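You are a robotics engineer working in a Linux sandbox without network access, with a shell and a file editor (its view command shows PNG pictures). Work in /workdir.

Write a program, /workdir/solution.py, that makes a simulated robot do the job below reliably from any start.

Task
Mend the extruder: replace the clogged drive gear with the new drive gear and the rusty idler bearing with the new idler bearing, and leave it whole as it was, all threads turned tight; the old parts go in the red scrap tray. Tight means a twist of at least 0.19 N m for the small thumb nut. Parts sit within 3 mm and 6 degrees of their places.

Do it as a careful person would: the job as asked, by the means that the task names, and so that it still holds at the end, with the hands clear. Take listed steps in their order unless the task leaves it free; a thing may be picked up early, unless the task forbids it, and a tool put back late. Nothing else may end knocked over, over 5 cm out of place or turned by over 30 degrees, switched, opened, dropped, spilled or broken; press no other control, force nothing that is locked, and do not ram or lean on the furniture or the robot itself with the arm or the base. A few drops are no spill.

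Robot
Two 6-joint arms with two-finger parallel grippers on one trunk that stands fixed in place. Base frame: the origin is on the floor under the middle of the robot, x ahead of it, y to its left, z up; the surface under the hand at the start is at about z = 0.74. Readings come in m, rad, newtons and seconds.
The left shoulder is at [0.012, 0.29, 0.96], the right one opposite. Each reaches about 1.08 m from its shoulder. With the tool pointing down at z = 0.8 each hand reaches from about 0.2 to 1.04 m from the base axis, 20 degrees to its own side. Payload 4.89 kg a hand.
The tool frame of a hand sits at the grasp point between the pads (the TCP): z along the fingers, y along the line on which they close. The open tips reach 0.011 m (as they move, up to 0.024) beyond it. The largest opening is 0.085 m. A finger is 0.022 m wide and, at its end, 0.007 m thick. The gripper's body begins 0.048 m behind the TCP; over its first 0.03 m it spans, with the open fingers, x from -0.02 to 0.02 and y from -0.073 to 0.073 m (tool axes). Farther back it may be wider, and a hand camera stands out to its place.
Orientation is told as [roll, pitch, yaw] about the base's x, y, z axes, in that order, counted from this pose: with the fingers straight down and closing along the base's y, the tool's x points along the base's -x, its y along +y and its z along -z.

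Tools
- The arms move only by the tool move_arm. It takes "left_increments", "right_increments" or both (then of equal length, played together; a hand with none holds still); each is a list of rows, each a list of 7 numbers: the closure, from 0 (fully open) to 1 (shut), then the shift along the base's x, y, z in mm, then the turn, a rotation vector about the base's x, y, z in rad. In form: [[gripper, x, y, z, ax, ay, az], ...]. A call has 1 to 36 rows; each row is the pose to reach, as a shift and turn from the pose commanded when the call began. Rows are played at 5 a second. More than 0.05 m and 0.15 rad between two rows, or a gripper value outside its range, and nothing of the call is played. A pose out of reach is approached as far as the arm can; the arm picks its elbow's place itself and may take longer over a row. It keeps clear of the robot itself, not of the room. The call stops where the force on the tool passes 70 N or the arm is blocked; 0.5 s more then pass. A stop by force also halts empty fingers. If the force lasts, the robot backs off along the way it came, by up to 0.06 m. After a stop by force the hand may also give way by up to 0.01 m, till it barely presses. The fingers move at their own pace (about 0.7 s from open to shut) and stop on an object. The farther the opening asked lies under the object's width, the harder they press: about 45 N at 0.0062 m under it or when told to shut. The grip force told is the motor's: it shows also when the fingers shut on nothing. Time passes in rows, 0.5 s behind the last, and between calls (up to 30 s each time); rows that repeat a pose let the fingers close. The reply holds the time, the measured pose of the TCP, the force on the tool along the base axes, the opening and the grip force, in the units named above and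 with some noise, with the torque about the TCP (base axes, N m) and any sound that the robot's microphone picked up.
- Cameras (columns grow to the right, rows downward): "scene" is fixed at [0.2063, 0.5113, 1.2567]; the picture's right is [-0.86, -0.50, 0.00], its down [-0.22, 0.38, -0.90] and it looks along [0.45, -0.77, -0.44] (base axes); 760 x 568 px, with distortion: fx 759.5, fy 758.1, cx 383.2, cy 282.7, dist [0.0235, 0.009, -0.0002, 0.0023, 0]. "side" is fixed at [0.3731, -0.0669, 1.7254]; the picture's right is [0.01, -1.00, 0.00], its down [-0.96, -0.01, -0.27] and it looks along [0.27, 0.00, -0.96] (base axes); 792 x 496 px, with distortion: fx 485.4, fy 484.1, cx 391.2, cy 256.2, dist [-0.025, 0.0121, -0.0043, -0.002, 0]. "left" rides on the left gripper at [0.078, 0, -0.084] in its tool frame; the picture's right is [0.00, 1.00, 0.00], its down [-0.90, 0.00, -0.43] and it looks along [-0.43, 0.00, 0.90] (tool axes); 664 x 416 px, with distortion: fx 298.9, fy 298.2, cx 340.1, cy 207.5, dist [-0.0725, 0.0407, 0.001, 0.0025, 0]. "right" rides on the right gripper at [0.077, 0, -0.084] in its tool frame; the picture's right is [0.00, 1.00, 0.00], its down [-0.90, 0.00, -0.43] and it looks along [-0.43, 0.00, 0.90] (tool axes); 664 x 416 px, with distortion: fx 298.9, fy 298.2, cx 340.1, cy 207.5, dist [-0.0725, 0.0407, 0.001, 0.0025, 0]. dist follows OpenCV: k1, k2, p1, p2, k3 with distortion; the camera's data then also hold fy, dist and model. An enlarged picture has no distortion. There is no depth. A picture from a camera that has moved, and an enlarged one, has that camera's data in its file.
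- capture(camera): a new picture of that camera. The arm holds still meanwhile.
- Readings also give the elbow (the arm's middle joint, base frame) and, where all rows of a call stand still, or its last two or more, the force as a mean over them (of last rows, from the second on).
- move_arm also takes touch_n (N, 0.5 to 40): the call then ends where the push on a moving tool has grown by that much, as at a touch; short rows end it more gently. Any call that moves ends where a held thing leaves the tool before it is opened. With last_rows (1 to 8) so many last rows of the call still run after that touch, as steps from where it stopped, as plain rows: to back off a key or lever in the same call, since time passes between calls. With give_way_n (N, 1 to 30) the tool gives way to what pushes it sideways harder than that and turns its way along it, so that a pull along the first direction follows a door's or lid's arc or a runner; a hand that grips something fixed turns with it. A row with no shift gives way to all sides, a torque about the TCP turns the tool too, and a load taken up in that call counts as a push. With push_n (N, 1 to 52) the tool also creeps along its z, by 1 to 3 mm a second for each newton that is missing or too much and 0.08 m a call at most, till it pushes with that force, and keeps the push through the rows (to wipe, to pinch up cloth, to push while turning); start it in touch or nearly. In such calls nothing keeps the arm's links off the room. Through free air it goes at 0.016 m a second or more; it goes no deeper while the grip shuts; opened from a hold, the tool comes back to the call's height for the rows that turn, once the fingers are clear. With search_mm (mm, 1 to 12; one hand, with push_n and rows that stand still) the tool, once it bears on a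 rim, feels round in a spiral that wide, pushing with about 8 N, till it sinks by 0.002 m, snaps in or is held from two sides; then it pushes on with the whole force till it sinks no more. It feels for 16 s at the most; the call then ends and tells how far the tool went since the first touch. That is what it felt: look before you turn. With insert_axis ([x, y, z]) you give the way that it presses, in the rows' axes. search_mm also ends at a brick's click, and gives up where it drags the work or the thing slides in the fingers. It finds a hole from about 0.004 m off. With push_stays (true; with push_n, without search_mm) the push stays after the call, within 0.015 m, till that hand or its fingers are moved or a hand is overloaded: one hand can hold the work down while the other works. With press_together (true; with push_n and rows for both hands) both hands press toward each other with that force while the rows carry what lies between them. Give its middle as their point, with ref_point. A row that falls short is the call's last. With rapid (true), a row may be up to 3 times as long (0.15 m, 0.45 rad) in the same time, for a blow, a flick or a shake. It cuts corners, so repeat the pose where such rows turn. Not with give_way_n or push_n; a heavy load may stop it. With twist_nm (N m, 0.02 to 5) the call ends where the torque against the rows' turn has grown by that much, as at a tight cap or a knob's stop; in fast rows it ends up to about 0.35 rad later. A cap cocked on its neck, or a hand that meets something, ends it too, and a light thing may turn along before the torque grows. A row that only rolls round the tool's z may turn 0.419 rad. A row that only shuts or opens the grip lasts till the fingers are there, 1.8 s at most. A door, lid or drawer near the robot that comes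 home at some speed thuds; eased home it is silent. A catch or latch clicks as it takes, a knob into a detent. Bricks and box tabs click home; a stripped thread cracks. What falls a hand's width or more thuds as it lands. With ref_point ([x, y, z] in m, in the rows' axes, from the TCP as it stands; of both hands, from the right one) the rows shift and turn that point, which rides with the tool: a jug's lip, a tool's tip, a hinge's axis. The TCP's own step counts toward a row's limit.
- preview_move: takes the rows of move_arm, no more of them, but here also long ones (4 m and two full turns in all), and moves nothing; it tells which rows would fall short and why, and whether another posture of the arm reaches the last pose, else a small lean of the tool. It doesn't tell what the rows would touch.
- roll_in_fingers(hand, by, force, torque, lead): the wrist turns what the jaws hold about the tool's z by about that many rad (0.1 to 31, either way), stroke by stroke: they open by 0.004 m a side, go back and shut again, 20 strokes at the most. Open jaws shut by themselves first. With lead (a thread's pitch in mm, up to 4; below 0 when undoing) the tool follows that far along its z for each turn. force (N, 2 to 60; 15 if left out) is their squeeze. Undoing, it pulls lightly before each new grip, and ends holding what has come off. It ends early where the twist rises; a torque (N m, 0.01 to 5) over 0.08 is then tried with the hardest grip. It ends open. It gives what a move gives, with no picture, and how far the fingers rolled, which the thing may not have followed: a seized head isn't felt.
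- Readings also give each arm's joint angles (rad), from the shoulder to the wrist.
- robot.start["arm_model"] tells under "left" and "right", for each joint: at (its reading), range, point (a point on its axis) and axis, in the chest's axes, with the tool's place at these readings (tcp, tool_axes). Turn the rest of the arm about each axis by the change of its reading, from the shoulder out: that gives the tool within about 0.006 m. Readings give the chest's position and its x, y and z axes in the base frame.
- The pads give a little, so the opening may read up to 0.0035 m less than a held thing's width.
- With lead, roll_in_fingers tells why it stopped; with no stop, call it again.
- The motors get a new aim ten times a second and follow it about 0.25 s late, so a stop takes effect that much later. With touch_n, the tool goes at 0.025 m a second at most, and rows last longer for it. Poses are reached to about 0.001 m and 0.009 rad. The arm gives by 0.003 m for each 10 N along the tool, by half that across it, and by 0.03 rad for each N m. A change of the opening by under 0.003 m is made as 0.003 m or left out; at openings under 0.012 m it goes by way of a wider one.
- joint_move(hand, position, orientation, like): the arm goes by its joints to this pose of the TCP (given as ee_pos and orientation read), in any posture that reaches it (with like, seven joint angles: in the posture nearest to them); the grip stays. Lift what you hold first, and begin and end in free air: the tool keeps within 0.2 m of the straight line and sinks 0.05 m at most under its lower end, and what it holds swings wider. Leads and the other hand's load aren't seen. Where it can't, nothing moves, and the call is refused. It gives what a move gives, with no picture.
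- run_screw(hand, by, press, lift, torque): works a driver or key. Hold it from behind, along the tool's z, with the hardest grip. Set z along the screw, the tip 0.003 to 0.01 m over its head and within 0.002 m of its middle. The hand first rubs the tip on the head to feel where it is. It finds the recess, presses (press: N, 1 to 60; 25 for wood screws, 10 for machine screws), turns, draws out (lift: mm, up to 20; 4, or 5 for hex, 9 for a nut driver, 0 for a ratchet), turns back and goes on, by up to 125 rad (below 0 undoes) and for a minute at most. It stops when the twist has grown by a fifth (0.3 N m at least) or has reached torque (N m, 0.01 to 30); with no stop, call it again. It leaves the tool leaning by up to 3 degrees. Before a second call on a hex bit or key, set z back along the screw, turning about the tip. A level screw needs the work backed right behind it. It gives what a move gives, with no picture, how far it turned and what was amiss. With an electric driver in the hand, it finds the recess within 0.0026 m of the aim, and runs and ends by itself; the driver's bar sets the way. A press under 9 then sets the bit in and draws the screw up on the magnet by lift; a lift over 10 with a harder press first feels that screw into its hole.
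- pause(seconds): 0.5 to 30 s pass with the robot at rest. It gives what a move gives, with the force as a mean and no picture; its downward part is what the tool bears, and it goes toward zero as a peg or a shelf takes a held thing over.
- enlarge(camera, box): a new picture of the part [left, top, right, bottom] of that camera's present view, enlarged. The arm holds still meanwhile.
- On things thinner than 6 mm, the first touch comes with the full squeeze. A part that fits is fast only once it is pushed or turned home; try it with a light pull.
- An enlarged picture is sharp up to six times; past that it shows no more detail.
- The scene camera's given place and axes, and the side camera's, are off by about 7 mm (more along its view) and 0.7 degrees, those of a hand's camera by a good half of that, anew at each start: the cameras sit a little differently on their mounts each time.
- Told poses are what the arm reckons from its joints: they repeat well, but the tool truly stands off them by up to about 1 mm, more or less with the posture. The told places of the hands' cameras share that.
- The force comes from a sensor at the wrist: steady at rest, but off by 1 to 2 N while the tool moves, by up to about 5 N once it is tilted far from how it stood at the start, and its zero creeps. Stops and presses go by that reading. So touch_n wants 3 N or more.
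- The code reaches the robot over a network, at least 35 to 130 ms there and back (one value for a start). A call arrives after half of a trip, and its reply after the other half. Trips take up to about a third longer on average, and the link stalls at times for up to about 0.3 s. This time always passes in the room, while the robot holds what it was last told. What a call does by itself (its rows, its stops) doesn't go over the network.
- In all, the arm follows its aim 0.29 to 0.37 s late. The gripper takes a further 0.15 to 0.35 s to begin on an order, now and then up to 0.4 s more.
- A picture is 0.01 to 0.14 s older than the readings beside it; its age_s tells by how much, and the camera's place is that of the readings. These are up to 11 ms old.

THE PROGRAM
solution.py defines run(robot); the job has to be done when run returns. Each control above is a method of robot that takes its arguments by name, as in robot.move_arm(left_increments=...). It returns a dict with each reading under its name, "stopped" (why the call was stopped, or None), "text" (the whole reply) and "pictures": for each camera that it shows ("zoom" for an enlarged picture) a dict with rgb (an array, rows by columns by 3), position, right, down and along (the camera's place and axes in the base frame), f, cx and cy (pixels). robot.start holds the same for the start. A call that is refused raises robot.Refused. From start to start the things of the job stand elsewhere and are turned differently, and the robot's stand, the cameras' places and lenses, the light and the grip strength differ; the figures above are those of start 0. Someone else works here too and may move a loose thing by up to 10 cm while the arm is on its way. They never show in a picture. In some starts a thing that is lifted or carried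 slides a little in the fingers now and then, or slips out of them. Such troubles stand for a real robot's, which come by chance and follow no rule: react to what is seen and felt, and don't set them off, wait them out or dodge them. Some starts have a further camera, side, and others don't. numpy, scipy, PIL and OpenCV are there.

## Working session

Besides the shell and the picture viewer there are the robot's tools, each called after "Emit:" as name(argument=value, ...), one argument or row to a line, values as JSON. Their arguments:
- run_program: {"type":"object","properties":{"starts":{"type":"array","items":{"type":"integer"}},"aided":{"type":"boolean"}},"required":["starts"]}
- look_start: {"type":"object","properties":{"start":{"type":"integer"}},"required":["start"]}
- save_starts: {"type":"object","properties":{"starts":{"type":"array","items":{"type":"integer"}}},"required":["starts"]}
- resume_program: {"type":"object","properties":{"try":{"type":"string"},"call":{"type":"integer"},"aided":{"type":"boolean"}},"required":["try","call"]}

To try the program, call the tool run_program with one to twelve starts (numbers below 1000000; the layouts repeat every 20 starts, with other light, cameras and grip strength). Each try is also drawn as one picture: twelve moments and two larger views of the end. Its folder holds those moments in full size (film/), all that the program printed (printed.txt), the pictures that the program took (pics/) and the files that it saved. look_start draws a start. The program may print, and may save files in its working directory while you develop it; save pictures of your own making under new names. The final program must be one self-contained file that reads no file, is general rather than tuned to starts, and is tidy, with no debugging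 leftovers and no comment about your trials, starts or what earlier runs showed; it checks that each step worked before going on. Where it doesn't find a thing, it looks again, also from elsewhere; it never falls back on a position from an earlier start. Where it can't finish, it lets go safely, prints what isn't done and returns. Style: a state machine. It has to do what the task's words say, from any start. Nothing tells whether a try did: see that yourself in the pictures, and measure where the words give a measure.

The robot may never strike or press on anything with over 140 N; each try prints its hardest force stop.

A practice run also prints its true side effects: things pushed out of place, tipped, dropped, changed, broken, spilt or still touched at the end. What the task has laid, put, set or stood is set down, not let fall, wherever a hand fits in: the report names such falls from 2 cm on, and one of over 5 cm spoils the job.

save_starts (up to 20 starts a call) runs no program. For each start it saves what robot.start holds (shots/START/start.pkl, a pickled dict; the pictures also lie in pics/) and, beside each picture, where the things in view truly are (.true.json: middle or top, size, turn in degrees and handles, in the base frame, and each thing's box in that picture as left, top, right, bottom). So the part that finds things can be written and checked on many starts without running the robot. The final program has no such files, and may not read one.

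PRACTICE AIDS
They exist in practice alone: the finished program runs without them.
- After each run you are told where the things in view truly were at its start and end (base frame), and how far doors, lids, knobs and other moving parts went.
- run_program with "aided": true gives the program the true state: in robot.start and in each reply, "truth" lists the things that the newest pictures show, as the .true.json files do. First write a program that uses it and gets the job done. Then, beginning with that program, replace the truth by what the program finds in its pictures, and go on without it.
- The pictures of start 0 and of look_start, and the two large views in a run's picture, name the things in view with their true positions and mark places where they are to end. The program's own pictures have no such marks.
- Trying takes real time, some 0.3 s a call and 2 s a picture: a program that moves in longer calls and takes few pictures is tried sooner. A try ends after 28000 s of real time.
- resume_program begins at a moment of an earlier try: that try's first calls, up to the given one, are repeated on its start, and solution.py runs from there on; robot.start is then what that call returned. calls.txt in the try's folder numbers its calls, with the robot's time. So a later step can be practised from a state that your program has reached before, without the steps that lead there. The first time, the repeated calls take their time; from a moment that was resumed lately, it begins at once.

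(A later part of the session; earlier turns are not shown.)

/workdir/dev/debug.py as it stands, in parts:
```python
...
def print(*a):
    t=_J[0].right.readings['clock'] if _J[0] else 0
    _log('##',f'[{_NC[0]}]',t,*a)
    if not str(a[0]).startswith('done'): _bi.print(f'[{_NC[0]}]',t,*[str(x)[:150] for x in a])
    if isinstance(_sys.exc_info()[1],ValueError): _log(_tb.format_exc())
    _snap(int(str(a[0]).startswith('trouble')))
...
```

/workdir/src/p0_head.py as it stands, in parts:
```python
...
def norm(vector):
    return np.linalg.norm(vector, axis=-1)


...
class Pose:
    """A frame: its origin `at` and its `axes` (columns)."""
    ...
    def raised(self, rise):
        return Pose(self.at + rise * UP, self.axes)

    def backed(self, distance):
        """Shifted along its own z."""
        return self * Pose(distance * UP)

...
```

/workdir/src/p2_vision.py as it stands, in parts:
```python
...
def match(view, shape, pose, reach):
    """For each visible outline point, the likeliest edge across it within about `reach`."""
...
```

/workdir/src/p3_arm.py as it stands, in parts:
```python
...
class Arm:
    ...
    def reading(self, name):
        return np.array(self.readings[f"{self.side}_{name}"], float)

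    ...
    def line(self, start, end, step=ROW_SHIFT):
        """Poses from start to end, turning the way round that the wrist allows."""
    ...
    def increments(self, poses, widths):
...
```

```bash
cd /workdir && sed -n 400,810p src/p5_job.py
```

```text
            if enough - cost(grip) > merit and arm.can_turn_to(grip.pose.yaw, part.middle):
                hand = hand_points(grip.width + 12 * MM)
                way = np.vstack([grip.pose.backed(back)(hand[hand[:, 2] < 0.13]) for back in (0.0, 0.02, 0.04)])
                sight = np.linspace(part.middle, grip.pose.backed(0.06)(arm.camera.at), 30)[3:]
                room = min(enough, self.room(way, part, way[:, 2].min() - MM).min(),
                           max(self.room(sight, part).min(), 0.0) + 3 * MM)
                if room - cost(grip) > merit:
                    merit, choice = room - cost(grip), grip
        if not choice:
            raise Trouble(f"there is no way to grip the {part.name}")
        return choice

    def close_on(self, arm, part, pose, width):
        """Come in round the part and grip it."""
        if arm.feel(pose, step=3 * MM) and norm(arm.aim.at - pose.at) > 2.5 * MM:
            raise Trouble(f"the fingers met something on their way to the {part.name}")
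        arm.set_fingers(0.0)
        if abs(arm.opening - width) > 2.5 * MM:
            part.pose, part.mounted, part.lost = self.placed(part) or part.pose, False, True
            raise Trouble(f"the fingers did not close on the {part.name}")

    def pick(self, part, goal):
        """Pick up a loose part, looking from above and again from close by, and tell with which arm."""
        arm = max(self.arms, key=lambda arm: arm.reaches(part.middle) * (2 + arm.reaches(goal))
                  - apart(arm.base, part.middle))

        def above(grip):
            return grip.pose.backed(max(0.05, arm.table + self.TRAVEL - grip.pose.at[2]))

        grip = self.best_grip(arm, part, 0.0)
        self.failed_grips.append(grip.pose)
        self.go(arm, above(grip), grip.width + 20 * MM)
        self.measure_part(arm, part, 14 * MM)
        self.measure_neighbours(arm, part)
        self.failed_grips.pop()
        grip = self.best_grip(arm, part, arm.aim.yaw)
        self.failed_grips.append(grip.pose)
        if arm.aim.angle_to(grip.pose) > 0.1:
            self.go(arm, above(grip), grip.width + 20 * MM)
        arm.move(grip.pose.backed(30 * MM), width=grip.width + 12 * MM, careful=True)
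        self.measure_part(arm, part, 4 * MM)
        grip = min(part.grips(self.ground(arm, part.middle)),
                   key=lambda new: norm(new.pose.at - grip.pose.at) + 0.03 * new.pose.angle_to(grip.pose))
        if arm.aim.angle_to(grip.pose) > 0.2:
            raise Trouble(f"the {part.name} has turned over")
        self.close_on(arm, part, grip.pose, grip.width)
        arm.hold(part, part.pose, grip.width)
        perched, part.pose = part.middle[2] > arm.table + 0.035, None
        if perched or grip.pose.tilt > 0.2:
            arm.move(arm.aim.raised(45 * MM) if perched else arm.aim.backed(45 * MM), settle=False, careful=True)
        self.failed_grips.clear()
        return arm

    @staticmethod
    def handy(arm):
        """Whether the held part is upright in the fingers, and about as deep as is usual."""
        lift = -arm.grip.at[2] - finger_length(arm.bite)
        return arm.grip.tilt < 0.25 and abs(lift - arm.held.lift) < 5.5 * MM

    def fetch(self, part, goal, upright=True):
        """Get the part into a hand that reaches the goal, and tell which."""
        for _ in range(10):
            arm = next((arm for arm in self.arms if arm.held is part), None)
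            if not arm:
                self.pick(part, goal)
            elif arm.reaches(goal) and (self.handy(arm) or not upright):
                return arm
            elif part is self.cover and arm.grip.tilt > 1.0:
                self.hand_over(arm)
            else:
                self.park_part(arm)
        raise Trouble(f"cannot get the {part.name} upright")

    def hand_over(self, giver):
        """Pass the cover to the other hand, which takes it a quarter turn nearer to upright."""
        cover, taker = self.cover, self.other(giver)
        offer, take = (Pose([0.47, 0.0, TABLE + 0.17], turn([-arm.sign * np.pi / 4, 0, 0])) for arm in (giver, taker))

        def choose(offers):
            held = giver.grip.inverse()
            pairs = [(offer, hold) for offer in offers for hold in cover.holds
                     if hold.pose.tilt < held.tilt - 1.0 and abs(hold.pose.at[0] - held.at[0]) > 37 * MM
                     and take.angle_to(offer * giver.grip * hold.pose) < 0.6]
            if not pairs:
                raise Trouble("the other hand has no room on the cover")
            return pairs[0]

        offer, _ = choose([offer, offer * HALF_TURN])
        self.go(giver, offer)
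        self.measure_grip(giver)
        _, hold = choose([offer])
        grip = giver.pose * giver.grip * hold.pose
        self.travel(taker, grip.backed(0.08), hold.width + 16 * MM)
        taker.move(grip, careful=True)
        taker.set_fingers(0.0)
        if abs(taker.opening - hold.width) > 2.5 * MM:
            raise Trouble("the other hand did not get hold of the cover")
        giver.held = None
        taker.hold(cover, taker.aim * hold.pose.inverse(), hold.width)
        giver.set_fingers(giver.bite + 16 * MM)
        giver.move(giver.aim.backed(0.08), settle=False)

    def let_go(self, arm, spare=8 * MM, lost=False):
        part, arm.held = arm.held, None
        part.pose, part.mounted, part.lost = arm.pose * arm.grip, False, lost
        arm.set_fingers(arm.bite + spare)

    def lowered(self, arm, spot):
        """The hand's pose, turned as the spot is, that sets its part down there."""
        hand = Pose(ORIGIN.at, spot.axes)
        lowest = at_height(hand(arm.grip(arm.held.centre)), hand(arm.points())[:, 2].min())
        return Pose(at_height(spot.at, self.ground(arm, at_height(spot.at, TABLE + 0.02))) - lowest, hand.axes)

    def set_down(self, arm, spot):
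        self.go(arm, self.lowered(arm, spot).raised(0.045))
        self.measure_grip(arm)
        pose = self.lowered(arm, spot)
        arm.move(pose.raised(20 * MM), settle=False)
        if not arm.feel(pose.raised(-10 * MM), step=2 * MM) or arm.aim.at[2] > pose.at[2] + 12 * MM:
            raise Trouble(f"the {arm.held.name} did not come to rest where it should")
        self.let_go(arm)
        arm.move(arm.aim.backed(30 * MM), settle=False)

    def park_part(self, arm):
        """Set the held part down, tipped toward upright, on free table well in from the edge and near the extruder."""
        room = self.room(self.spots + 6 * MM * UP) - arm.held.shape.solids[0].half_x
        merits = (10 * np.minimum(room, 0.065) + 10 * np.minimum(self.inland, 0.13)
                  - apart(self.spots, self.body.pose.at + [-0.12, -0.06, 0]))
        merits[~(arm.reaches(self.spots) & self.worker.reaches(self.spots))] = -9
        pitch = arm.held.righting(arm.grip)
        yaws = arm.sign * np.array([1.2, 0.7]) if pitch > 0.6 else arm.aim.yaw + np.array([0, 1, -1, 2, -2]) * np.pi / 4
        for point, yaw in product(self.spots[np.argsort(-merits)[:90:3]], yaws):
            spot = Pose.level(point, yaw, pitch)
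            if arm.can_turn_to(yaw, point) and self.room(self.lowered(arm, spot)(arm.points())).min() > 0.02:
                return self.set_down(arm, spot)
        raise Trouble(f"there is no room to set the {arm.held.name} down")

    # ---- working on the extruder ---------------------------------------------

    def draw_off(self, arm, part, drag, wiggles=0):
        """Draw the gripped part up off its peg, with too light a pull to lift the extruder.

        Where it takes more than `drag` it is turned to and fro, so many times at most.  False if it holds out.
        """
        arm.play([arm.aim] * 3)
        start, unloaded, standing = arm.aim, arm.force[2], self.placed(part)
        arm.hold(part, standing, part.width)
        step, easy = 1.2 * MM, 0
        while easy < 3:
            arm.play([arm.aim.raised(step)] * 3)
            step, easy = 2 * MM, easy + 1
            if unloaded - arm.force[2] > drag:
                if not wiggles:
                    arm.held = None
                    arm.move(Pose(at_height(start.at, arm.pose.at[2]), start.axes), settle=False)
                    return False
                axis = Pose(standing.at)
                swing = 0.11 * (-1) ** wiggles
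                sides = [axis.nudged(np.r_[0, 0, 0, yaw * UP]) * axis.inverse() * arm.aim for yaw in (swing, -swing)]
                arm.play(([sides[0]] * 2 + [sides[1]] * 2) * 3 + [arm.aim] * 3)
                step, easy, wiggles = (self.PULL - unloaded + arm.force[2]) * arm.GIVE, 0, wiggles - 1
        clear = start.raised(arm.table + part.entry + 5 * MM - standing.at[2])
        if clear.at[2] > arm.aim.at[2] and arm.feel(clear, 2.5 * MM, 6.0):
            raise Trouble(f"the {part.name} jams on its peg")
        part.mounted, part.pose = False, None
        return True

    def put_on(self, part):
        """Fetch the part, lead it down its peg as far as the fingers can, let go, and tell the arm."""
        arm = self.fetch(part, self.body.pose.at)
        self.visit(arm, part, aside=0.07 * (part is self.cover))
        if not self.measure_grip(arm) or not self.handy(arm):
            raise Trouble(f"the {part.name} sits badly in the fingers")
        yaw = arm.aim.yaw + arm.grip.yaw
        if part is self.cover:
            yaw = self.body.pose.yaw + np.pi * np.round((yaw - self.body.pose.yaw) / np.pi)
            depth = DECK_TOP - 4 * MM
        elif part in self.nuts:
            depth = COVER_TOP + self.THREAD + 0.5 * MM
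        else:
            depth = max(part.seat.at[2], FITTING_TOP + MM + arm.grip.at[2] + finger_length(part.width))

        def over(height):
            return Pose.level(self.body.pose(at_height(part.seat.at, height)), yaw) * arm.grip.inverse()

        def foot():
            return self.body.pose.inverse()(arm.pose(arm.grip.at))[2]

        arm.move(over(STUD_TOP + 4 * MM))
        if part.entry < STUD_TOP:
            arm.move(over(part.entry + 4 * MM), careful=True)
        if arm.feel(over(min(depth, part.entry - part.catch - MM))) and foot() > part.entry - part.catch:
            arm.push(9, 3, search_mm=2.5)
            if foot() > part.entry - part.catch:
                raise Trouble(f"the {part.name} did not go onto its peg")
        if part is self.cover and foot() > DECK_TOP + 3 * MM:
            arm.push(12, 18)
        part.rise = foot() - part.seat.at[2]
        self.let_go(arm, 6 * MM)
        part.mounted = True
        return arm

    def press_home(self, arm, part):
        """Press on the part's top with the finger tips, one each side of its middle."""
        self.visit(arm, part, 12.5 * MM)
        outward = np.sign(part.seat.at[0]) * 3 * MM
        top = Pose.level(self.body.pose(part.seat([outward, 0, part.height + finger_length(0)])), self.axis_yaw(arm))
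        arm.move(top.raised(part.rise + 6 * MM), careful=True)
        arm.feel(top.raised(-4 * MM), step=2 * MM)
        part.rise = arm.pose.at[2] - top.at[2]
        for force in (12 if part.rise < 1 * MM or part is self.cover else 36, 50):
            part.rise = arm.push(force, 18).at[2] - top.at[2]
            if part.rise < 1 * MM:
                break
        if abs(part.rise) > 1.5 * MM:
            part.mounted, part.lost = False, True
            raise Trouble(f"the {part.name} is not in its seat")
        part.rise = 0.0

    def wrist_end(self, arm, nut, end):
        """The hand's pose on a mounted nut, with the wrist at one end of its range."""
        foot = self.placed(nut).at
        return nut.upright_grip(foot, arm.middle_yaw(foot) + end * arm.WRIST_RANGE)

    def wind_to(self, arm, pose):
        """With the fingers open, roll the wrist round to this pose."""
        middle = arm.middle_yaw(pose.at)
        angle = wrap(pose.yaw - middle) - wrap(arm.aim.yaw - middle)
        rows = arm.roll(arm.aim, angle)
        arm.play(rows + arm.line(rows[-1], pose))

    def grip_nut(self, arm, nut, end):
        self.wind_to(arm, self.wrist_end(arm, nut, end).raised(0.025))
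        self.close_on(arm, nut, self.wrist_end(arm, nut, end), nut.width)

    def tighten(self, arm, nut):
        """Turn in small steps till the twist is enough; False if the nut still runs freely."""
        arm.play([arm.aim] * 2, nut.width + 8 * MM)
        zero = arm.reading("torque")[2]
        arm.set_fingers(0.0)
        twists = []
        for _ in range(16):
            arm.play([arm.aim.nudged(np.r_[0, 0, 0, -0.05 * UP])] * 2)
            twists.append(arm.reading("torque")[2] - zero)
            if min(twists[-2:]) > self.TIGHT - 0.04 and twists[-1] > self.TIGHT:
                break
        arm.set_fingers(nut.width + 8 * MM)
        tight = np.mean(twists[-2:]) > self.TIGHT_ENOUGH
        if not tight:
            self.wind_to(arm, self.wrist_end(arm, nut, 1))
        return tight

    def scrapped(self, part):
        return part.pose and not part.mounted and (
            SCRAP_TRAY.edges[0].side_distance(self.scrap.pose.inverse()(part.middle)) < -9 * MM)

    # ---- the states ----------------------------------------------------------

    def survey(self):
        for arm in self.arms:
            arm.move(Pose(at_height(arm.aim.at, max(arm.aim.at[2], TABLE + self.OVER_LEAFLET)), arm.aim.axes),
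                     settle=False)
        views = []
        for arm, pose, _ in reversed(list(islice(self.outlooks(), 3))):
            views.append(self.overlook(arm, pose))
            arm.wood = views[-1].wood = wood_tint(views[-1])
        self.spots, self.inland = table_top(views)

    def calibrate(self, arm):
        """Learn how the camera sits from views round the extruder, and the table's height from a touch."""
        shape, matches = self.body_shape(with_parts=True), []
        for yaw, offset in ((0.0, [0.0, -0.03, 0.26]), (-1.6, [0.02, 0.0, 0.16]),
                            (0.0, [0.02, 0.04, 0.16]), (1.6, [0.02, 0.0, 0.16])):
            guess = Pose.level(at_height(self.body.pose.at, arm.table), self.body.pose.yaw)
            self.go(arm, Pose.level(guess.at, -arm.sign * yaw) * Pose(offset), arm.WIDEST)
            view = arm.look(guess(padded(self.body.hull, 10 * MM)))
            rough = self.locate(view, shape, guess, 0.025, 0.04, 0.02)
            fit = refine([view], shape, rough.pose, [0.01, 0.01, 0.01, 0.02, 0.02, 0.05])
            self.confirm(self.body, Fit(guess, fit.quality))
            matches.append(match(view, shape, fit.pose, 0.4 * MM))

        def solve(pose, rise):
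            mount = arm.mount
            for tolerance in (20 * MM, 3 * MM, 0.5 * MM, 0.3 * MM):
                pose, mount = adjust(matches, pose, mount, [0.1, 0.1, rise, 0, 0, 0.1] + [0.008] * 3 + [0.015] * 3,
                                     tolerance)
            if max(np.median(np.abs(misfit(found, pose, mount))) for found in matches) > 0.45 * MM:
                raise Trouble("the views of the extruder do not agree")
            return pose, mount

        pose, _ = solve(guess, 1 * MM)
        top = Pose.level(pose([0, 0, COVER_TOP + finger_length(0)]), arm.aim.yaw)
        arm.move(top.raised(0.04), width=0.0, settle=False)
        arm.move(top.raised(12 * MM), settle=False)
        if not arm.feel(top.raised(-12 * MM)):
            raise Trouble("the fingers did not find the cover")
        table = arm.pose.at[2] - finger_length(0) - COVER_TOP
        arm.move(arm.aim.raised(0.05), settle=False)
        self.body.pose, arm.mount = solve(Pose(at_height(pose.at, table), pose.axes), 0)
        arm.table = table

    def take_nut_off(self, nut):
        if nut.mounted:
            arm = self.worker
            self.visit(arm, nut, nut.width + 10 * MM)
            self.grip_nut(arm, nut, -1)
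            undone = nut.rise
            while True:
                arm.play(arm.roll(arm.aim, self.SWEEP, self.LEAD))
                undone += self.LEAD
                nut.rise = min(undone, self.THREAD)
                if undone > self.THREAD + 0.5 * MM and self.draw_off(arm, nut, 2.5):
                    break
                if undone > self.THREAD + 4 * MM:
                    raise Trouble(f"the {nut.name} does not come off")
                back = [arm.aim] + arm.roll(arm.aim, -self.SWEEP)
                arm.play(back + back[-1:], [nut.width + 8 * MM] * len(back) + [0.0])
            self.park_part(arm)

    def take_cover_off(self):
        arm, cover = self.worker, self.cover
        if cover.mounted:
            self.visit(arm, cover, cover.width + 12 * MM)
            grip = cover.upright_grip(self.placed(cover).at, self.axis_yaw(arm))
            arm.move(grip.raised(0.02), settle=False, careful=True)
            self.close_on(arm, cover, grip, cover.width)
            if not self.draw_off(arm, cover, 6.0):
                raise Trouble("the cover does not come off")
            self.park_part(arm)

    def tell_ends(self):
        """The extruder looks alike from both ends while it is closed; now the old parts tell them apart."""
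        arm = self.worker
        self.visit(arm, self.cover, 0.04)
        view = arm.look(self.body.pose(self.cover.seat(self.cover.hull)))
        merits = [sum(refine([view], part.shape, pose * part.seat, [MM, MM, 0, 0, 0, 0], 0.5 * MM).quality
                      for part in (self.old_gear, self.old_bearing))
                  for pose in (self.body.pose, self.body.pose * HALF_TURN)]
        if abs(merits[0] - merits[1]) < 0.2:
            raise Trouble("cannot tell the old gear from the old bearing")
        if merits[1] > merits[0]:
            self.body.pose = self.body.pose * HALF_TURN
            for nut in self.nuts:
                nut.seat = Pose(HALF_TURN(nut.seat.at))
        self.ends_known = True

    def scrap_part(self, part):
        if part.mounted:
            arm = self.worker
            self.visit(arm, part, part.width + 8 * MM)
            yaw = self.axis_yaw(arm)
            outward = 7 * MM * np.sign(part.seat.at[0]) * np.cos(yaw - self.body.pose.yaw)
            grip = part.upright_grip(self.placed(part).at, yaw, outward).raised(MM - part.lift)
            grip = grip.raised(max(0.0, DECK_TOP + 2 * MM - part.seat.at[2] - part.rise))
            arm.move(grip.raised(0.022), careful=True)
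            self.close_on(arm, part, grip, part.width)
            if not self.draw_off(arm, part, 2.5, wiggles=40):
                raise Trouble(f"the {part.name} does not come off")
        if not self.scrapped(part):
            arm = self.fetch(part, self.scrap.pose.at, upright=False)
            self.measure_tray(arm)
            spots = self.scrap.pose([[x * MM, 0, 10 * MM] for x in (-22, 22)])
            self.set_down(arm, Pose(spots[self.room(spots, self.scrap).argmax()]))

    def fit_part(self, part):
        self.press_home(self.worker if part.mounted else self.put_on(part), part)

    def put_nut_on(self, nut):
        arm = self.worker if nut.mounted else self.put_on(nut)
        met = nut.rise < 0.3 * MM
        self.measure_nut(arm, nut)
        self.grip_nut(arm, nut, 1)
        tight = False
        for _ in range(int(nut.rise / self.LEAD) + 4):
            tight = met and self.tighten(arm, nut)
            if tight:
                break
            drop = min(self.LEAD, nut.rise)
            nut.rise -= drop
            met = arm.play([arm.aim] + arm.roll(arm.aim, -self.SWEEP, -drop), nut.width - 3 * MM, twist_nm=0.1)
            arm.set_fingers(nut.width + 8 * MM)
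            self.wind_to(arm, self.wrist_end(arm, nut, 1))
        self.measure_nut(arm, nut)
        if nut.rise > 1.2 * MM:
            raise Trouble(f"the {nut.name} does not go down onto the cover")
        if not (tight or met):
            nut.pose, nut.mounted = nut.pose * nut.flip, False
            raise Trouble(f"the {nut.name} takes no thread, so it has to be turned over")
        if not tight:
            raise Trouble(f"the {nut.name} does not come tight")
        nut.rise = 0.0

    def measure_nut(self, arm, nut):
        self.visit(arm, nut, nut.width + 10 * MM)
        self.look_at_peg(arm, nut)
        if nut.lost:
            raise Trouble(f"the {nut.name} is not on its stud")

    def inspect_scrap(self):
        for part in (self.old_gear, self.old_bearing):
            self.scrap_part(part)
            arm = max(self.arms, key=lambda arm: -apart(arm.base, self.scrap.pose.at))
            self.measure_tray(arm)
            self.measure_part(arm, part, 10 * MM)
            if not self.scrapped(part):
                raise Trouble(f"the {part.name} is not in the scrap tray")


def run(robot):
    Job(robot).run()
```

```bash
cd /workdir && ls runs | tail -12 && cat dev/drop.py && cat dev/lg.py && python3 dev/lg.py 030_start306 296 400 170 | head -150
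```

```text
027_start210
027_start300
027_start301
027_start302
028_start206
029_start300
030_start303
030_start304
030_start305
030_start306
030_start307
030_start308

# test fixture: open the fingers in mid-carry now and then
_rng=np.random.default_rng(int(_tm.time()*1000)%2**31); _ND=[0]; _LAST=[-99]
def _play3(s,poses,widths=None,**k):
    if s.held and not k and _where().startswith('move<travel') and len(poses)>3 and _ND[0]<_MAXD and _rng.random()<_PD.get(s.held.name.split()[-1],0)*(1 if _NC[0]-_LAST[0]>45 else 0.1):
        _ND[0]+=1; _LAST[0]=_NC[0]; n=int(_rng.integers(0,max(1,len(poses)-4))); poses=poses[:n+5]
        _log('##',f'[{_NC[0]}]','DROP',s.held.name,_r(poses[min(n+2,len(poses)-1)].at,1000,0))
        _play2(s,poses,[0.0]*n+[s.bite+8*MM]*(len(poses)-n))
        return _play2(s,[s.aim],0.0)
    return _play2(s,poses,widths,**k)
Arm.play=_play3
_MAXD=6; _PD=dict(nut=.35,cover=.5,gear=.35,bearing=.35)
# lg.py RUN fromcall tocall [width] : compact log, best fit per picture only
import sys,glob,re
L=open(glob.glob(f'/workdir/runs/{sys.argv[1]}*/log.txt')[0]).read().split('\n'); a,b=int(sys.argv[2]),int(sys.argv[3]); W=int(sys.argv[4]) if len(sys.argv)>4 else 170
skip=sys.argv[5] if len(sys.argv)>5 else None
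out=[];n=0;fits=[]
def flush():
    global fits
    if fits and out:
        f=max(fits,key=lambda l:float(l.split(' q ')[1].split()[0])); out[-1]+=' '+re.sub(r'^\s*fit ','',f).replace(', ',',')
    fits=[]
for l in L:
    m=re.match(r'(## )?\[(\d+)\]',l)
    if m: flush(); n=int(m[2])
    if not a<=n<=b: continue
    if l.startswith('    fit'): fits.append(l); continue
    l=re.sub(r'stopped in row (\d+) \([a-z ]*\): ',r'STOP\1 ',l); l=re.sub('the force on the tool changed by.*','touch',l); l=re.sub('; the commanded pose.*','',l).replace(', ',',').replace("{'touch_n': 4.0}",'').replace("{'touch_n': 6}",'')
    l=re.sub(r' enlarge \[.*','',l).replace(' capture None',' full'); l=re.sub(r' e \[-?0\.\d,-?0\.\d,-?0\.\d\]','',l); l=re.sub(r'(o \[)-?0\.0(0\d?|1\d?)?,-?0\.0(0\d?|1\d?)?,',r'\1',l)
    out.append(l)
flush()
print('\n'.join(l[:W] for l in out if not(skip and re.search(skip,l))))
[296] 685.1 r set_fingers<hand_over<fetch 1  p [470.1,0.2,909.9] o [0.786,-0.002,-0.003] F [-0.6,0.0,-0.1] Tz -0.06 w 48.1 0.0  
[297] 686.3 r move<hand_over<fetch 2  p [469.9,-56.6,966.1] o [0.787,-0.002,-0.005] F [0.0,0.3,0.0] Tz -0.02 w 48.4 0.0  
[298] 689.0 r move<travel<rest 10  p [479.0,-459.4,1069.9] e [-1.0,0.6,-0.1] o [0.0] F [-0.5,0.3,0.3] Tz 0.0 w 48.4 0.1  
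[299] 695.2 l move<travel<go 27  p [469.8,0.1,910.1] o [0.782,-0.007,3.138] F [-0.0,0.7,-0.3] Tz -0.01 w 5.7 46.9  
[300] pic #67 measure_grip<hand_over<fetch COVER q 0.56 [14.74,-23.85,-27.55] rpy [91.6,3.8,179.5]
[301] 698.8 r move<travel<hand_over 11  p [425.7,-88.0,957.1] o [0.817,0.047,-0.054] F [-0.1,0.8,0.4] Tz -0.02 w 48.4 0.1  
[302] 703.1 r move<hand_over<fetch 18  p [426.0,-29.5,902.3] o [0.817,0.049,-0.053] F [-0.1,-0.1,0.1] Tz -0.02 w 48.1 0.1  
[303] 705.0 r set_fingers<hand_over<fetch 1  p [426.1,-30.0,902.2] o [0.817,0.047,-0.051] F [-1.5,-1.3,0.1] Tz 0.24 w 32.8 46.8  
[304] 706.4 l set_fingers<hand_over<fetch 1  p [470.0,0.2,910.0] o [0.784,-0.005,3.142] F [1.2,1.1,-0.5] Tz -0.01 w 20.8 0.0  
[305] 707.6 l move<hand_over<fetch 2  p [470.0,56.4,966.6] o [0.785,-0.005,-3.14] F [-0.5,0.9,-0.9] Tz 0.1 w 20.8 0.0  
[306] 713.2 l move<travel<rest 24  p [480.1,460.0,1069.4] o [-0.002] F [0.3,-0.4,-0.8] Tz 0.04 w 20.8 0.0  
## [306] DROP cover [412.0,44.0,895.0]
[307] 716.1 r move<travel<go 11  p [410.0,52.2,895.0] o [-1.202] F [-0.2,-0.2,0.1] Tz 0.01 w 40.0 0.0  heard: thud
[308] 717.6 r move<travel<go 1  p [410.1,52.2,894.9] o [-1.202] F [-0.2,-0.2,0.1] Tz 0.01 w 0.0 37.8  
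## [308] 717.6 trouble at 'fit the cover': the cover slipped out of the right hand
[309] 719.1 r set_fingers<let_go<withdraw 1  p [410.1,52.2,895.0] o [-1.202] F [-0.2,-0.1,0.1] Tz 0.01 w 40.0 0.0  
[310] 722.1 r move<travel<go 11  p [570.1,-39.9,1159.5] o [0.005,-0.043,-0.002] F [-0.6,0.1,0.5] Tz 0.0 w 85.3 0.0  
[311] pic #68 full
[312] 725.1 r move<travel<go 5  p [599.8,-40.0,1159.9] o [0.003,0.298,0.0] F [-1.3,-0.0,-0.1] Tz -0.02 w 85.3 0.0  
[313] pic #69 full
[314] pic #70 fallen_fits<fits<surest COVER q 0.61 [435.37,53.67,746.71] rpy [-61.6,5.5,148.0]
[315] pic #71 fallen_fits<fits<surest COVER q 0.2 [386.68,58.14,678.12] rpy [20.8,64.5,138.4]
[316] 740.6 r move<travel<go 9  p [451.7,59.4,949.6] o [0.668] F [-0.2,0.2,0.0] Tz 0.01 w 85.3 0.0  
[317] pic #72 full
[318] pic #73 fallen_fits<fits<surest COVER q 0.75 [436.48,53.68,748.9] rpy [-61.7,6.2,148.0]
[319] 753.7 r move<travel<rest 12  p [480.0,-459.8,1069.9] o [0.0] F [-0.5,0.6,0.4] Tz 0.01 w 85.3 0.0  
[320] 756.2 l move<travel<go 13  p [374.3,159.9,906.5] e [6.6,20.4,51.1] o [-0.567,-0.593,-0.223] F [-0.4,0.3,0.6] Tz 0.07 w 20.8 0.1  
## [320] 756.2 trouble at 'fit the cover': the left arm fell short of its aim
[321] 757.7 l set_fingers<withdraw<free_hands 1  p [374.4,160.1,906.4] o [-0.569,-0.593,-0.221] F [-0.3,0.2,0.6] Tz 0.02 w 28.9 0.0  
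[322] 758.6 l feel<withdraw<free_hands 12 {'touch_n': 7.0} p [374.4,160.1,906.4] e [15.4,-28.1,-31.6] o [-0.569,-0.593,-0.221] F [0.0,0.3,0.7] Tz 0.01 w 28.9 0.0  
[323] 759.5 l move<withdraw<free_hands 1  p [374.4,160.1,906.4] e [15.4,-28.1,-31.6] o [-0.569,-0.593,-0.221] F [-0.3,0.2,0.7] Tz 0.06 w 28.9 0.0  
[324] 761.9 l move<travel<go 8  p [450.2,80.3,848.9] e [15.5,-28.3,-31.9] o [-0.494,-0.11,-0.558] F [-0.3,0.4,-1.1] Tz 0.11 w 24.7 0.1  
## [324] 761.9 trouble at 'fit the cover': the left arm fell short of its aim
[325] 763.2 l set_fingers<withdraw<free_hands 1  p [450.2,80.3,849.0] o [-0.494,-0.11,-0.558] F [-0.7,0.5,-1.0] Tz 0.11 w 32.8 0.1  
[326] 766.3 l feel<withdraw<free_hands 12 {'touch_n': 7.0} p [457.9,100.5,888.0] o [-0.494,-0.11,-0.558] F [-0.3,1.0,-1.1] Tz 0.07 w 32.8 0.1  
[327] 767.2 l move<withdraw<free_hands 1  p [457.9,100.4,888.0] o [-0.494,-0.11,-0.558] F [-0.4,1.0,-1.0] Tz 0.08 w 32.8 0.1  
[328] 769.4 l move<travel<go 11  p [372.0,137.6,894.5] e [4.3,-1.9,39.1] o [-0.604,-0.595,-0.243] F [-0.5,0.2,0.3] Tz 0.08 w 24.7 0.1  
## [328] 769.4 trouble at 'fit the cover': the left arm fell short of its aim
[329] 770.7 l set_fingers<withdraw<free_hands 1  p [372.1,137.6,894.8] o [-0.604,-0.593,-0.243] F [-0.6,0.4,0.5] Tz 0.1 w 32.8 0.0  
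[330] 772.2 l feel<withdraw<free_hands 12 {'touch_n': 7.0} p [369.5,143.1,900.2] e [11.5,-24.3,-25.0] o [-0.604,-0.593,-0.243] F [-0.3,-0.3,0.4] Tz 0.08 w 32.8 0.1  
[331] 773.1 l move<withdraw<free_hands 1  p [369.5,143.1,900.3] e [11.5,-24.3,-24.9] o [-0.604,-0.593,-0.243] F [-0.3,-0.2,0.3] Tz 0.08 w 32.8 0.0  
[332] 775.7 l move<travel<go 9  p [472.1,65.5,856.4] e [11.0,-24.7,-24.8] o [-0.494,-0.105,-0.557] F [0.0,0.1,-0.4] Tz 0.05 w 24.7 0.1  
## [332] 775.7 trouble at 'fit the cover': the left arm fell short of its aim
[333] 777.0 l set_fingers<withdraw<free_hands 1  p [472.1,65.5,856.4] o [-0.494,-0.105,-0.557] F [-0.1,0.0,0.0] Tz 0.04 w 32.8 0.0  
[334] 780.1 l feel<withdraw<free_hands 12 {'touch_n': 7.0} p [480.3,86.5,896.3] o [-0.494,-0.106,-0.557] F [0.0,0.5,-0.8] Tz 0.04 w 32.8 0.0  
[335] 781.0 l move<withdraw<free_hands 1  p [480.1,86.3,896.1] o [-0.494,-0.105,-0.557] F [0.0,0.3,-0.9] Tz 0.03 w 32.8 0.0  
[336] 783.0 l move<travel<go 6  p [435.1,109.3,881.3] o [-0.496,-0.11,-0.557] F [-0.1,0.3,-1.1] Tz 0.09 w 24.7 0.0  
[337] pic #74 fallen_fits<fits<surest COVER q 0.68 [436.31,51.7,748.34] rpy [-64.2,10.2,150.2]
[338] 793.7 l move<pick<recover 20  p [415.2,68.8,807.0] o [-0.454,-0.183,-0.525] F [0.2,0.7,-0.2] Tz 0.05 w 16.9 0.0  
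[339] pic #75 fits<surest<make_out COVER q 0.74 [438.3,50.64,746.87] rpy [-63.5,10.3,150.0]
[340] 801.2 l feel<close_on<pick 11  p [415.2,59.5,789.6] e [0.2,5.1,10.6] o [-0.452,-0.183,-0.524] F [0.1,0.2,-0.2] Tz 0.06 w 16.9 0.0 STOP9 touch
## [340] 801.2 trouble at 'fit the cover': the fingers met something on their way to the cover
[341] 802.4 l set_fingers<withdraw<free_hands 1  p [414.9,59.4,791.4] e [-0.3,-0.1,1.8] o [-0.452,-0.183,-0.522] F [-1.5,0.2,3.7] Tz 0.07 w 24.4 0.0  
[342] 805.5 l feel<withdraw<free_hands 12 {'touch_n': 7.0} p [419.2,80.4,829.9] o [-0.461,-0.182,-0.521] F [-0.4,0.4,-0.5] Tz 0.08 w 24.7 0.1  
[343] 806.4 l move<withdraw<free_hands 1  p [419.3,80.4,829.8] o [-0.459,-0.182,-0.521] F [-0.1,0.1,-0.6] Tz 0.04 w 24.7 0.0  
[344] 808.8 l move<travel<go 8  p [451.7,90.1,881.4] o [-0.468,-0.178,-0.518] F [0.1,0.7,-1.0] Tz 0.07 w 24.7 0.0  
[345] pic #76 fits<surest<make_out COVER q 0.69 [436.02,51.73,748.24] rpy [-60.7,10.5,150.0]
[346] 815.8 l move<pick<recover 18  p [446.1,67.1,835.4] e [2.3,10.7,23.2] o [-0.501,-0.178,-0.522] F [0.3,0.0,-0.2] Tz 0.0 w 16.9 0.2 STOP13 touch
## [346] 815.8 trouble at 'fit the cover': the left hand met something on its way
[347] 817.1 l set_fingers<withdraw<free_hands 1  p [446.4,68.3,837.1] e [0.3,1.2,1.7] o [-0.494,-0.178,-0.522] F [-1.4,0.0,3.2] Tz 0.13 w 24.4 0.2  
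[348] 820.2 l feel<withdraw<free_hands 12 {'touch_n': 7.0} p [451.6,89.8,874.2] o [-0.501,-0.18,-0.522] F [0.4,0.6,-0.7] Tz 0.01 w 24.7 0.0  
[349] 821.1 l move<withdraw<free_hands 1  p [451.6,89.7,874.1] o [-0.501,-0.18,-0.522] F [0.3,0.5,-1.0] Tz -0.01 w 24.7 0.1  
[350] 824.3 l move<travel<rest 12  p [480.5,460.9,1070.2] o [-0.003] F [0.3,-0.2,-0.6] Tz 0.04 w 24.7 0.2  
## [350] 824.3 NOT DONE: fit the cover
## [350] 824.3 NOT DONE: tighten the first thumb nut
## [350] 824.3 NOT DONE: tighten the second thumb nut
## [350] 824.3 NOT DONE: check that the first thumb nut is still tight
## [350] 824.3 NOT DONE: check that the old parts are in the scrap tray
```

```bash
cd /workdir && sed -n 316,326p runs/030_start306/calls.txt | cut -c1-400; cat dev/debug.py; cat dev/rs.py; cat dev/stop.py; cat build.sh
```

```text
316 740.6 s move_arm
317 740.7 s capture
318 742.2 s enlarge
319 753.7 s move_arm
320 756.2 s move_arm
321 757.7 s move_arm
322 758.6 s move_arm
323 759.5 s move_arm
324 761.9 s move_arm
325 763.2 s move_arm
326 766.3 s move_arm


# ======================= development instrumentation =======================
import pickle as _pk, time as _tm, traceback as _tb, builtins as _bi, sys as _sys, base64 as _b64, zlib as _zl
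_LOG=open('log.txt','w'); _DATA=[]; _T={}; _J=[None]; _T0=_tm.time(); _NC=[0]; _SN={}; _RESUME=None
np.set_printoptions(suppress=True,linewidth=250)
def _log(*a): _bi.print(*a,file=_LOG,flush=True)
def _enc(v): return ('POSE',v.at,v.axes) if isinstance(v,Pose) else ('THING',v.name) if isinstance(v,Thing) else v
def _dec(v,j): return v if not(isinstance(v,tuple) and isinstance(v[0],str)) else Pose(v[1],v[2]) if v[0]=='POSE' else [t for t in j.things if t.name==v[1]][0]
def _snap(trouble):
    j=_J[0]
    g=lambda o,ks:{k:_enc(getattr(o,k)) for k in ks.split() if hasattr(o,k)}
    _SN[_NC[0]]=_pk.dumps(dict(call=_NC[0],things=[g(t,'pose lost mounted rise seat') for t in j.things],arms=[g(a,'base aim width camera mount table wood held grip bite') for a in j.arms],job=dict(g(j,'spots inland ends_known state'),attempts=j.attempts+trouble),readings={k:v for k,v in j.right.readings.items() if k not in('pictures','truth')}))
    _pk.dump(_SN,open('snaps.pkl','wb'))
def print(*a):
    t=_J[0].right.readings['clock'] if _J[0] else 0
    _log('##',f'[{_NC[0]}]',t,*a)
    if not str(a[0]).startswith('done'): _bi.print(f'[{_NC[0]}]',t,*[str(x)[:150] for x in a])
    if isinstance(_sys.exc_info()[1],ValueError): _log(_tb.format_exc())
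    _snap(int(str(a[0]).startswith('trouble')))
def _r(x,k=1,n=1): return np.round(np.asarray(x,float)*k,n).tolist()
class _Rob:
    def __init__(s,r): s._r=r; s.start=r.start; s.Refused=r.Refused
    def __getattr__(s,name):
        def f(**k):
            _NC[0]+=1
            o=getattr(s._r,name)(**k); t=o.get('truth') or []
            for x in (t['things'] if isinstance(t,dict) else t): _T[x['name']]=x
            s.last=o
            if name in('capture','enlarge'):
                p=dict(list(o['pictures'].values())[0]); p['png']=cv2.imencode('.png',p.pop('rgb'))[1]; j=_J[0]
                a=getattr(j,k['camera'],None) if j else None
                if isinstance(a,Arm):
                    _DATA.append(dict(call=_NC[0],hand=a.side,pic=p,pos=a.pose.at,R=a.pose.axes@np.diag([-1.,1,-1]),opening=a.opening,mount=(a.mount.at,a.mount.axes),camera=(a.camera.at,a.camera.axes),table=a.table,wood=a.wood,truth=list(t['things'] if isinstance(t,dict) else t),held=a.held and a.held.name,grip=a.grip and (a.grip.at,a.grip.axes),fits=[]))
                _log(f'[{_NC[0]}] pic #{len(_DATA)-1}',name,k.get('box'))
            return o
        return f
def _where():
    return '<'.join([f.name for f in _tb.extract_stack()[::-1] if not f.name.startswith(('_','<')) and f.name not in('f','run','best','search','attempt','play')][:3])
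_play=Arm.play
def _play2(s,poses,widths=None,**k):
    try: return _play(s,poses,widths,**k)
    finally:
        o=s.robot.__dict__.get('last',{})
        extra=' | '.join(l for l in o.get('text','').split('chest axes')[-1].split('\n')[1:] if l and not l.startswith('stopped'))[:200]
        _log(f'[{_NC[0]}]',s.readings['clock'],s.side[0],_where(),len(poses),k or '','p',_r(s.pose.at,1000),'e',_r(s.pose.at-poses[-1].at,1000),'o',_r(s.reading('orientation'),1,3),'F',_r(s.force),'Tz',s.reading('torque')[2],'w',_r(s.opening,1000),s.readings[s.side+'_finger_force'],(o.get('stopped') or '')[:110],extra)
Arm.play=_play2
_refine=refine
def _refine2(views,shape,pose,doubt,reach=1.2*MM):
    f=_refine(views,shape,pose,doubt,reach)
    nm={id(v):k for k,v in globals().items() if isinstance(v,Shape)}.get(id(shape),'BODY')
    _log('    fit',_where(),nm,'q',round(f.quality,2),_r(f.pose.at,1000,2),'rpy',_r(Rotation.from_matrix(f.pose.axes).as_euler('xyz',degrees=True)))
    if _DATA: _DATA[-1]['fits'].append((nm,[tuple(map(float,p)) for p in shape.edges],[tuple(map(float,p)) for p in shape.solids],f.pose.at,f.pose.axes,f.quality,_where()))
    return f
refine=_refine2
def _script(j): j.run()
def run(robot):
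    try:
        r=_Rob(robot)
        if _RESUME:
            sn=_pk.loads(_zl.decompress(_b64.b64decode(_RESUME))); _NC[0]=sn['call']
            r.start={**sn['readings'],'pictures':{},**{k:v for k,v in robot.start.items() if k!='pictures'}}
            r.start['pictures']={}
        j=_J[0]=Job(r)
        if _RESUME:
            for o,d in zip([*j.things,*j.arms,j],[*sn['things'],*sn['arms'],sn['job']]):
                for k,v in d.items(): setattr(o,k,_dec(v,j))
        _script(j)
    except Exception:
        _log(_tb.format_exc()); _bi.print(_tb.format_exc()[-700:])
    finally:
        _pk.dump(_DATA,open('data.pkl','wb')); _bi.print('real',round(_tm.time()-_T0),'cpu',round(_tm.process_time()),'pics',len(_DATA))
# rs.py RUN [CALL [script.py]] : list snapshots, or build solution.py for resume_program
import sys,glob,pickle,zlib,base64,os
d=glob.glob(f'/workdir/runs/{sys.argv[1]}*')[0]; sn=pickle.load(open(d+'/snaps.pkl','rb'))
if len(sys.argv)<3:
    os.system(f'grep "^##" {d}/log.txt | cut -c1-170')
else:
    os.system('/workdir/build.sh')
    with open('/workdir/solution.py','a') as f:
        f.write(f'_RESUME={base64.b64encode(zlib.compress(sn[int(sys.argv[2])]))!r}\n')
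        if len(sys.argv)>3: f.write(open(sys.argv[3]).read())
    print(os.path.basename(d),sys.argv[2])
def _script(j):
    n=j.state+_STEPS; st=j.states()[:n]; j.states=lambda:st; j.run()
#!/bin/sh
cd /workdir
cat src/p0_head.py src/p1_shapes.py src/p2_vision.py src/p3_arm.py src/p4_things.py src/p5_job.py > solution.py
[ "$1" = final ] || cat dev/debug.py >> solution.py
python3 -c "import ast;ast.parse(open('solution.py').read())" && wc -l solution.py
```

```bash
cd /workdir && cat > /tmp/t1.py <<'EOF'
def _script(j):
    a=j.left; a.aim=a.pose
    def show(o): _bi.print({k:v for k,v in o.items() if k not in('pictures','truth','text') and not k.startswith(('right','chest','left'))}, '|', o['text'][-700:] if 'left_ee_pos' not in o else o['text'].split('chest axes')[-1]+str(o['left_ee_pos'])+str(o['left_joint angles']))
    def pv(poses):
        show(j.robot.preview_move(left_increments=a.increments(poses,[a.width]*len(poses))))
    _bi.print(a.reading('joint angles'))
    pv(a.line(a.aim,a.aim.backed(0.045),0.004))
    tgt=Pose([0.3677,0.1395,0.8554],a.aim.axes)
    pv([tgt])
    pv([a.aim.raised(0.05)])
    poses=a.line(a.aim,tgt,0.01)
    show(j.robot.move_arm(left_increments=a.increments(poses,[a.width]*len(poses))))
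    a.aim=a.pose
    poses=a.line(a.aim,a.aim.backed(0.045),0.004)
    show(j.robot.move_arm(left_increments=a.increments(poses,[a.width]*len(poses)),touch_n=7))
EOF
python3 dev/rs.py 030_start306 320 /tmp/t1.py
```

```text
1832 solution.py
030_start306 320
```

Emit:
resume_program(
  try="030_start306",
  call=320,
  aided=true,
)

```text
start 306: the program ran to its end; ended at 759 s after 7 calls; force stops 0; side effects: none; picture: runs/031_start306/film.png
truly, at the start (base frame, m): extruder body middle [0.474, 0.077, 0.787], turned -70.0 degrees; new drive gear middle [0.623, 0.112, 0.747], turned -5.0 degrees; new idler bearing middle [0.595, 0.393, 0.749], turned -38.0 degrees; extruder cover middle [0.474, 0.077, 0.807], turned -70.0 degrees; small thumb nut middle [0.461, 0.111, 0.826], turned -70.0 degrees; small thumb nut middle [0.487, 0.042, 0.826], turned -70.0 degrees; clogged drive gear middle [0.47, 0.087, 0.801], turned -70.0 degrees; rusty idler bearing middle [0.478, 0.066, 0.801], turned -70.0 degrees; red scrap tray top [0.569, -0.101, 0.744], turned -63.0 degrees; extruder spares tray middle [0.568, 0.344, 0.744], turned -89.0 degrees; scrap tray middle [0.569, -0.101, 0.752], turned -63.0 degrees; leaflet middle [0.793, 0.064, 0.873], turned -85.0 degrees
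truly, at the end (base frame, m): extruder body middle [0.475, 0.078, 0.787], turned -69.0 degrees; new drive gear middle [0.471, 0.088, 0.801], turned -77.0 degrees; new idler bearing middle [0.479, 0.067, 0.801], turned -106.0 degrees; extruder cover middle [0.429, 0.043, 0.756], turned 148.0 degrees; small thumb nut middle [0.41, -0.139, 0.746], turned -116.0 degrees; small thumb nut middle [0.417, -0.053, 0.753], turned 148.0 degrees; clogged drive gear middle [0.579, -0.121, 0.751], turned 0.0 degrees; rusty idler bearing middle [0.572, -0.09, 0.749], turned -1.0 degrees; red scrap tray top [0.569, -0.101, 0.744], turned -63.0 degrees; extruder spares tray middle [0.568, 0.344, 0.744], turned -89.0 degrees; scrap tray middle [0.569, -0.101, 0.752], turned -63.0 degrees; leaflet middle [0.793, 0.064, 0.873], turned -85.0 degrees
[-0.115 -0.175  0.     2.787  2.979  0.846 -0.375]
{'stopped': None} | left hand would fall short: row 1, 2, 3, 4, 5, 6, 7, 8, 9, 10, 11, 12 (row 1: the arm would meet the robot's body; short by 0.004 m and 0.0 rad; another posture of the arm reaches the last pose)
{'stopped': None} | left hand would fall short: row 1 (row 1: the arm would meet the robot's body; short by 0.055 m and 0.0 rad; no clear posture reaches the last pose from here; it does with the tool turned by [-0.209, 0.052, -0.14] rad about the base axes)
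{'stopped': None, 'every row is in reach': ''} | every row is in reach
{'stopped': None, 'clock': 758.4} | : [[1.0, 0.0, 0.0], [0.0, 1.0, 0.0], [0.0, 0.0, 1.0]][0.3744, 0.16, 0.9065][-0.117, -0.173, 0.0, 2.787, 2.978, 0.843, -0.377]
{'stopped': None, 'clock': 759.3} | : [[1.0, 0.0, 0.0], [0.0, 1.0, 0.0], [0.0, 0.0, 1.0]][0.3744, 0.16, 0.9065][-0.117, -0.173, 0.0, 2.787, 2.978, 0.843, -0.377]
real 849 cpu 1 pics 0
```

```bash
cd /workdir && cat > /tmp/e.py <<'EOF'
import glob,re,numpy as np,collections
D=collections.defaultdict(list)
for f in glob.glob('runs/02[3-9]*/log.txt')+glob.glob('runs/030*/log.txt'):
    for l in open(f):
        m=re.match(r'\[(\d+)\] \S+ [lr] (\S+) (\d+) (.*?)p \[.*?\] e (\[.*?\])',l)
        if m and 'stopped' not in l:
            e=np.linalg.norm(eval(m[5]))
            D[m[2]+' '+re.sub(r'[\d.]+','',m[4])[:30]].append((round(e,1),f[5:17],m[1]))
for k,v in sorted(D.items(),key=lambda kv:-max(kv[1])[0])[:22]: print(k,len(v),sorted(v)[::-1][:4])
EOF
python3 /tmp/e.py
```

```text
move<travel<go   1448 [(np.float64(55.4), '030_start306', '320'), (np.float64(45.4), '030_start306', '324'), (np.float64(39.4), '030_start306', '328'), (np.float64(36.7), '030_start306', '332')]
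feel<withdraw<free_hands {'touch_n': }  110 [(np.float64(45.0), '030_start306', '322'), (np.float64(36.7), '030_start306', '330'), (np.float64(1.8), '027_start300', '178'), (np.float64(1.5), '030_start308', '128')]
move<withdraw<free_hands   110 [(np.float64(45.0), '030_start306', '323'), (np.float64(36.6), '030_start306', '331'), (np.float64(1.8), '027_start300', '179'), (np.float64(1.4), '030_start308', '129')]
push<put_on<fit_part {'push_n': , 'insert_axis': [, 5 [(np.float64(24.9), '025_start208', '293'), (np.float64(24.8), '027_start302', '356'), (np.float64(21.2), '024_start205', '228'), (np.float64(8.2), '025_start210', '265')]
push<press_home<fit_part {'push_n': , 'insert_axis': [, 60 [(np.float64(13.4), '025_start207', '238'), (np.float64(13.3), '024_start205', '215'), (np.float64(13.2), '027_start302', '263'), (np.float64(13.2), '027_start210', '247')]
push<press_home<fit_part {'touch_n': }  119 [(np.float64(10.1), '030_start308', '301'), (np.float64(10.0), '027_start210', '248'), (np.float64(10.0), '024_start202', '238'), (np.float64(9.9), '027_start206', '252')]
push<put_on<fit_part {'touch_n': }  11 [(np.float64(3.5), '030_start303', '256'), (np.float64(3.2), '025_start210', '266'), (np.float64(2.8), '025_start208', '295'), (np.float64(2.7), '024_start205', '230')]
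draw_off<scrap_part   864 [(np.float64(3.0), '030_start305', '163'), (np.float64(2.6), '030_start308', '214'), (np.float64(2.6), '024_start205', '146'), (np.float64(2.5), '025_start210', '148')]
take_nut_off   720 [(np.float64(2.2), '027_start302', '86'), (np.float64(1.9), '030_start307', '54'), (np.float64(1.8), '027_start302', '88'), (np.float64(1.8), '027_start302', '55')]
set_fingers<withdraw<free_hands   106 [(np.float64(2.1), '030_start306', '347'), (np.float64(1.8), '030_start306', '341'), (np.float64(1.3), '025_start210', '337'), (np.float64(1.2), '025_start210', '321')]
push<put_on<put_nut_on {'touch_n': }  1 [(np.float64(2.1), '027_start203', '305')]
set_fingers<close_on<pick   140 [(np.float64(1.9), '027_start300', '176'), (np.float64(1.1), '024_start200', '319'), (np.float64(1.0), '030_start308', '267'), (np.float64(0.9), '025_start207', '247')]
put_nut_on {'twist_nm': }  504 [(np.float64(1.7), '025_start207', '286'), (np.float64(1.5), '027_start203', '313'), (np.float64(1.5), '025_start207', '280'), (np.float64(1.5), '024_start205', '327')]
set_fingers<put_nut_on   536 [(np.float64(1.7), '025_start207', '287'), (np.float64(1.5), '025_start207', '281'), (np.float64(1.5), '024_start203', '317'), (np.float64(1.2), '027_start301', '397')]
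set_fingers<hand_over<fetch   10 [(np.float64(1.6), '027_start302', '347'), (np.float64(0.8), '027_start302', '348'), (np.float64(0.8), '027_start301', '312'), (np.float64(0.6), '027_start301', '311')]
move<travel<rest   242 [(np.float64(1.5), '025_start207', '26'), (np.float64(1.4), '030_start304', '303'), (np.float64(1.4), '025_start210', '348'), (np.float64(1.3), '030_start303', '394')]
move<pick<fetch {'touch_n': }  156 [(np.float64(1.5), '027_start203', '352'), (np.float64(1.2), '024_start204', '239'), (np.float64(1.1), '024_start203', '354'), (np.float64(1.1), '024_start201', '251')]
feel<put_on<put_nut_on {'touch_n': }  35 [(np.float64(1.5), '024_start202', '271'), (np.float64(1.1), '027_start302', '377'), (np.float64(1.1), '025_start208', '364'), (np.float64(1.0), '025_start201', '304')]
wind_to<grip_nut<put_nut_on   73 [(np.float64(1.4), '024_start202', '373'), (np.float64(1.0), '027_start210', '360'), (np.float64(0.9), '027_start210', '620'), (np.float64(0.9), '024_start200', '329')]
move<calibrate   144 [(np.float64(1.3), '027_start301', '36'), (np.float64(1.2), '024_start204', '25'), (np.float64(1.1), '025_start208', '25'), (np.float64(1.1), '025_start201', '25')]
set_fingers<close_on<grip_nut   121 [(np.float64(1.3), '027_start301', '54'), (np.float64(1.3), '024_start200', '43'), (np.float64(1.2), '027_start302', '85'), (np.float64(1.2), '027_start302', '54')]
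set_fingers<let_go<put_on   98 [(np.float64(1.3), '025_start210', '268'), (np.float64(1.2), '027_start301', '244'), (np.float64(1.2), '024_start202', '212'), (np.float64(1.1), '030_start308', '295')]
```

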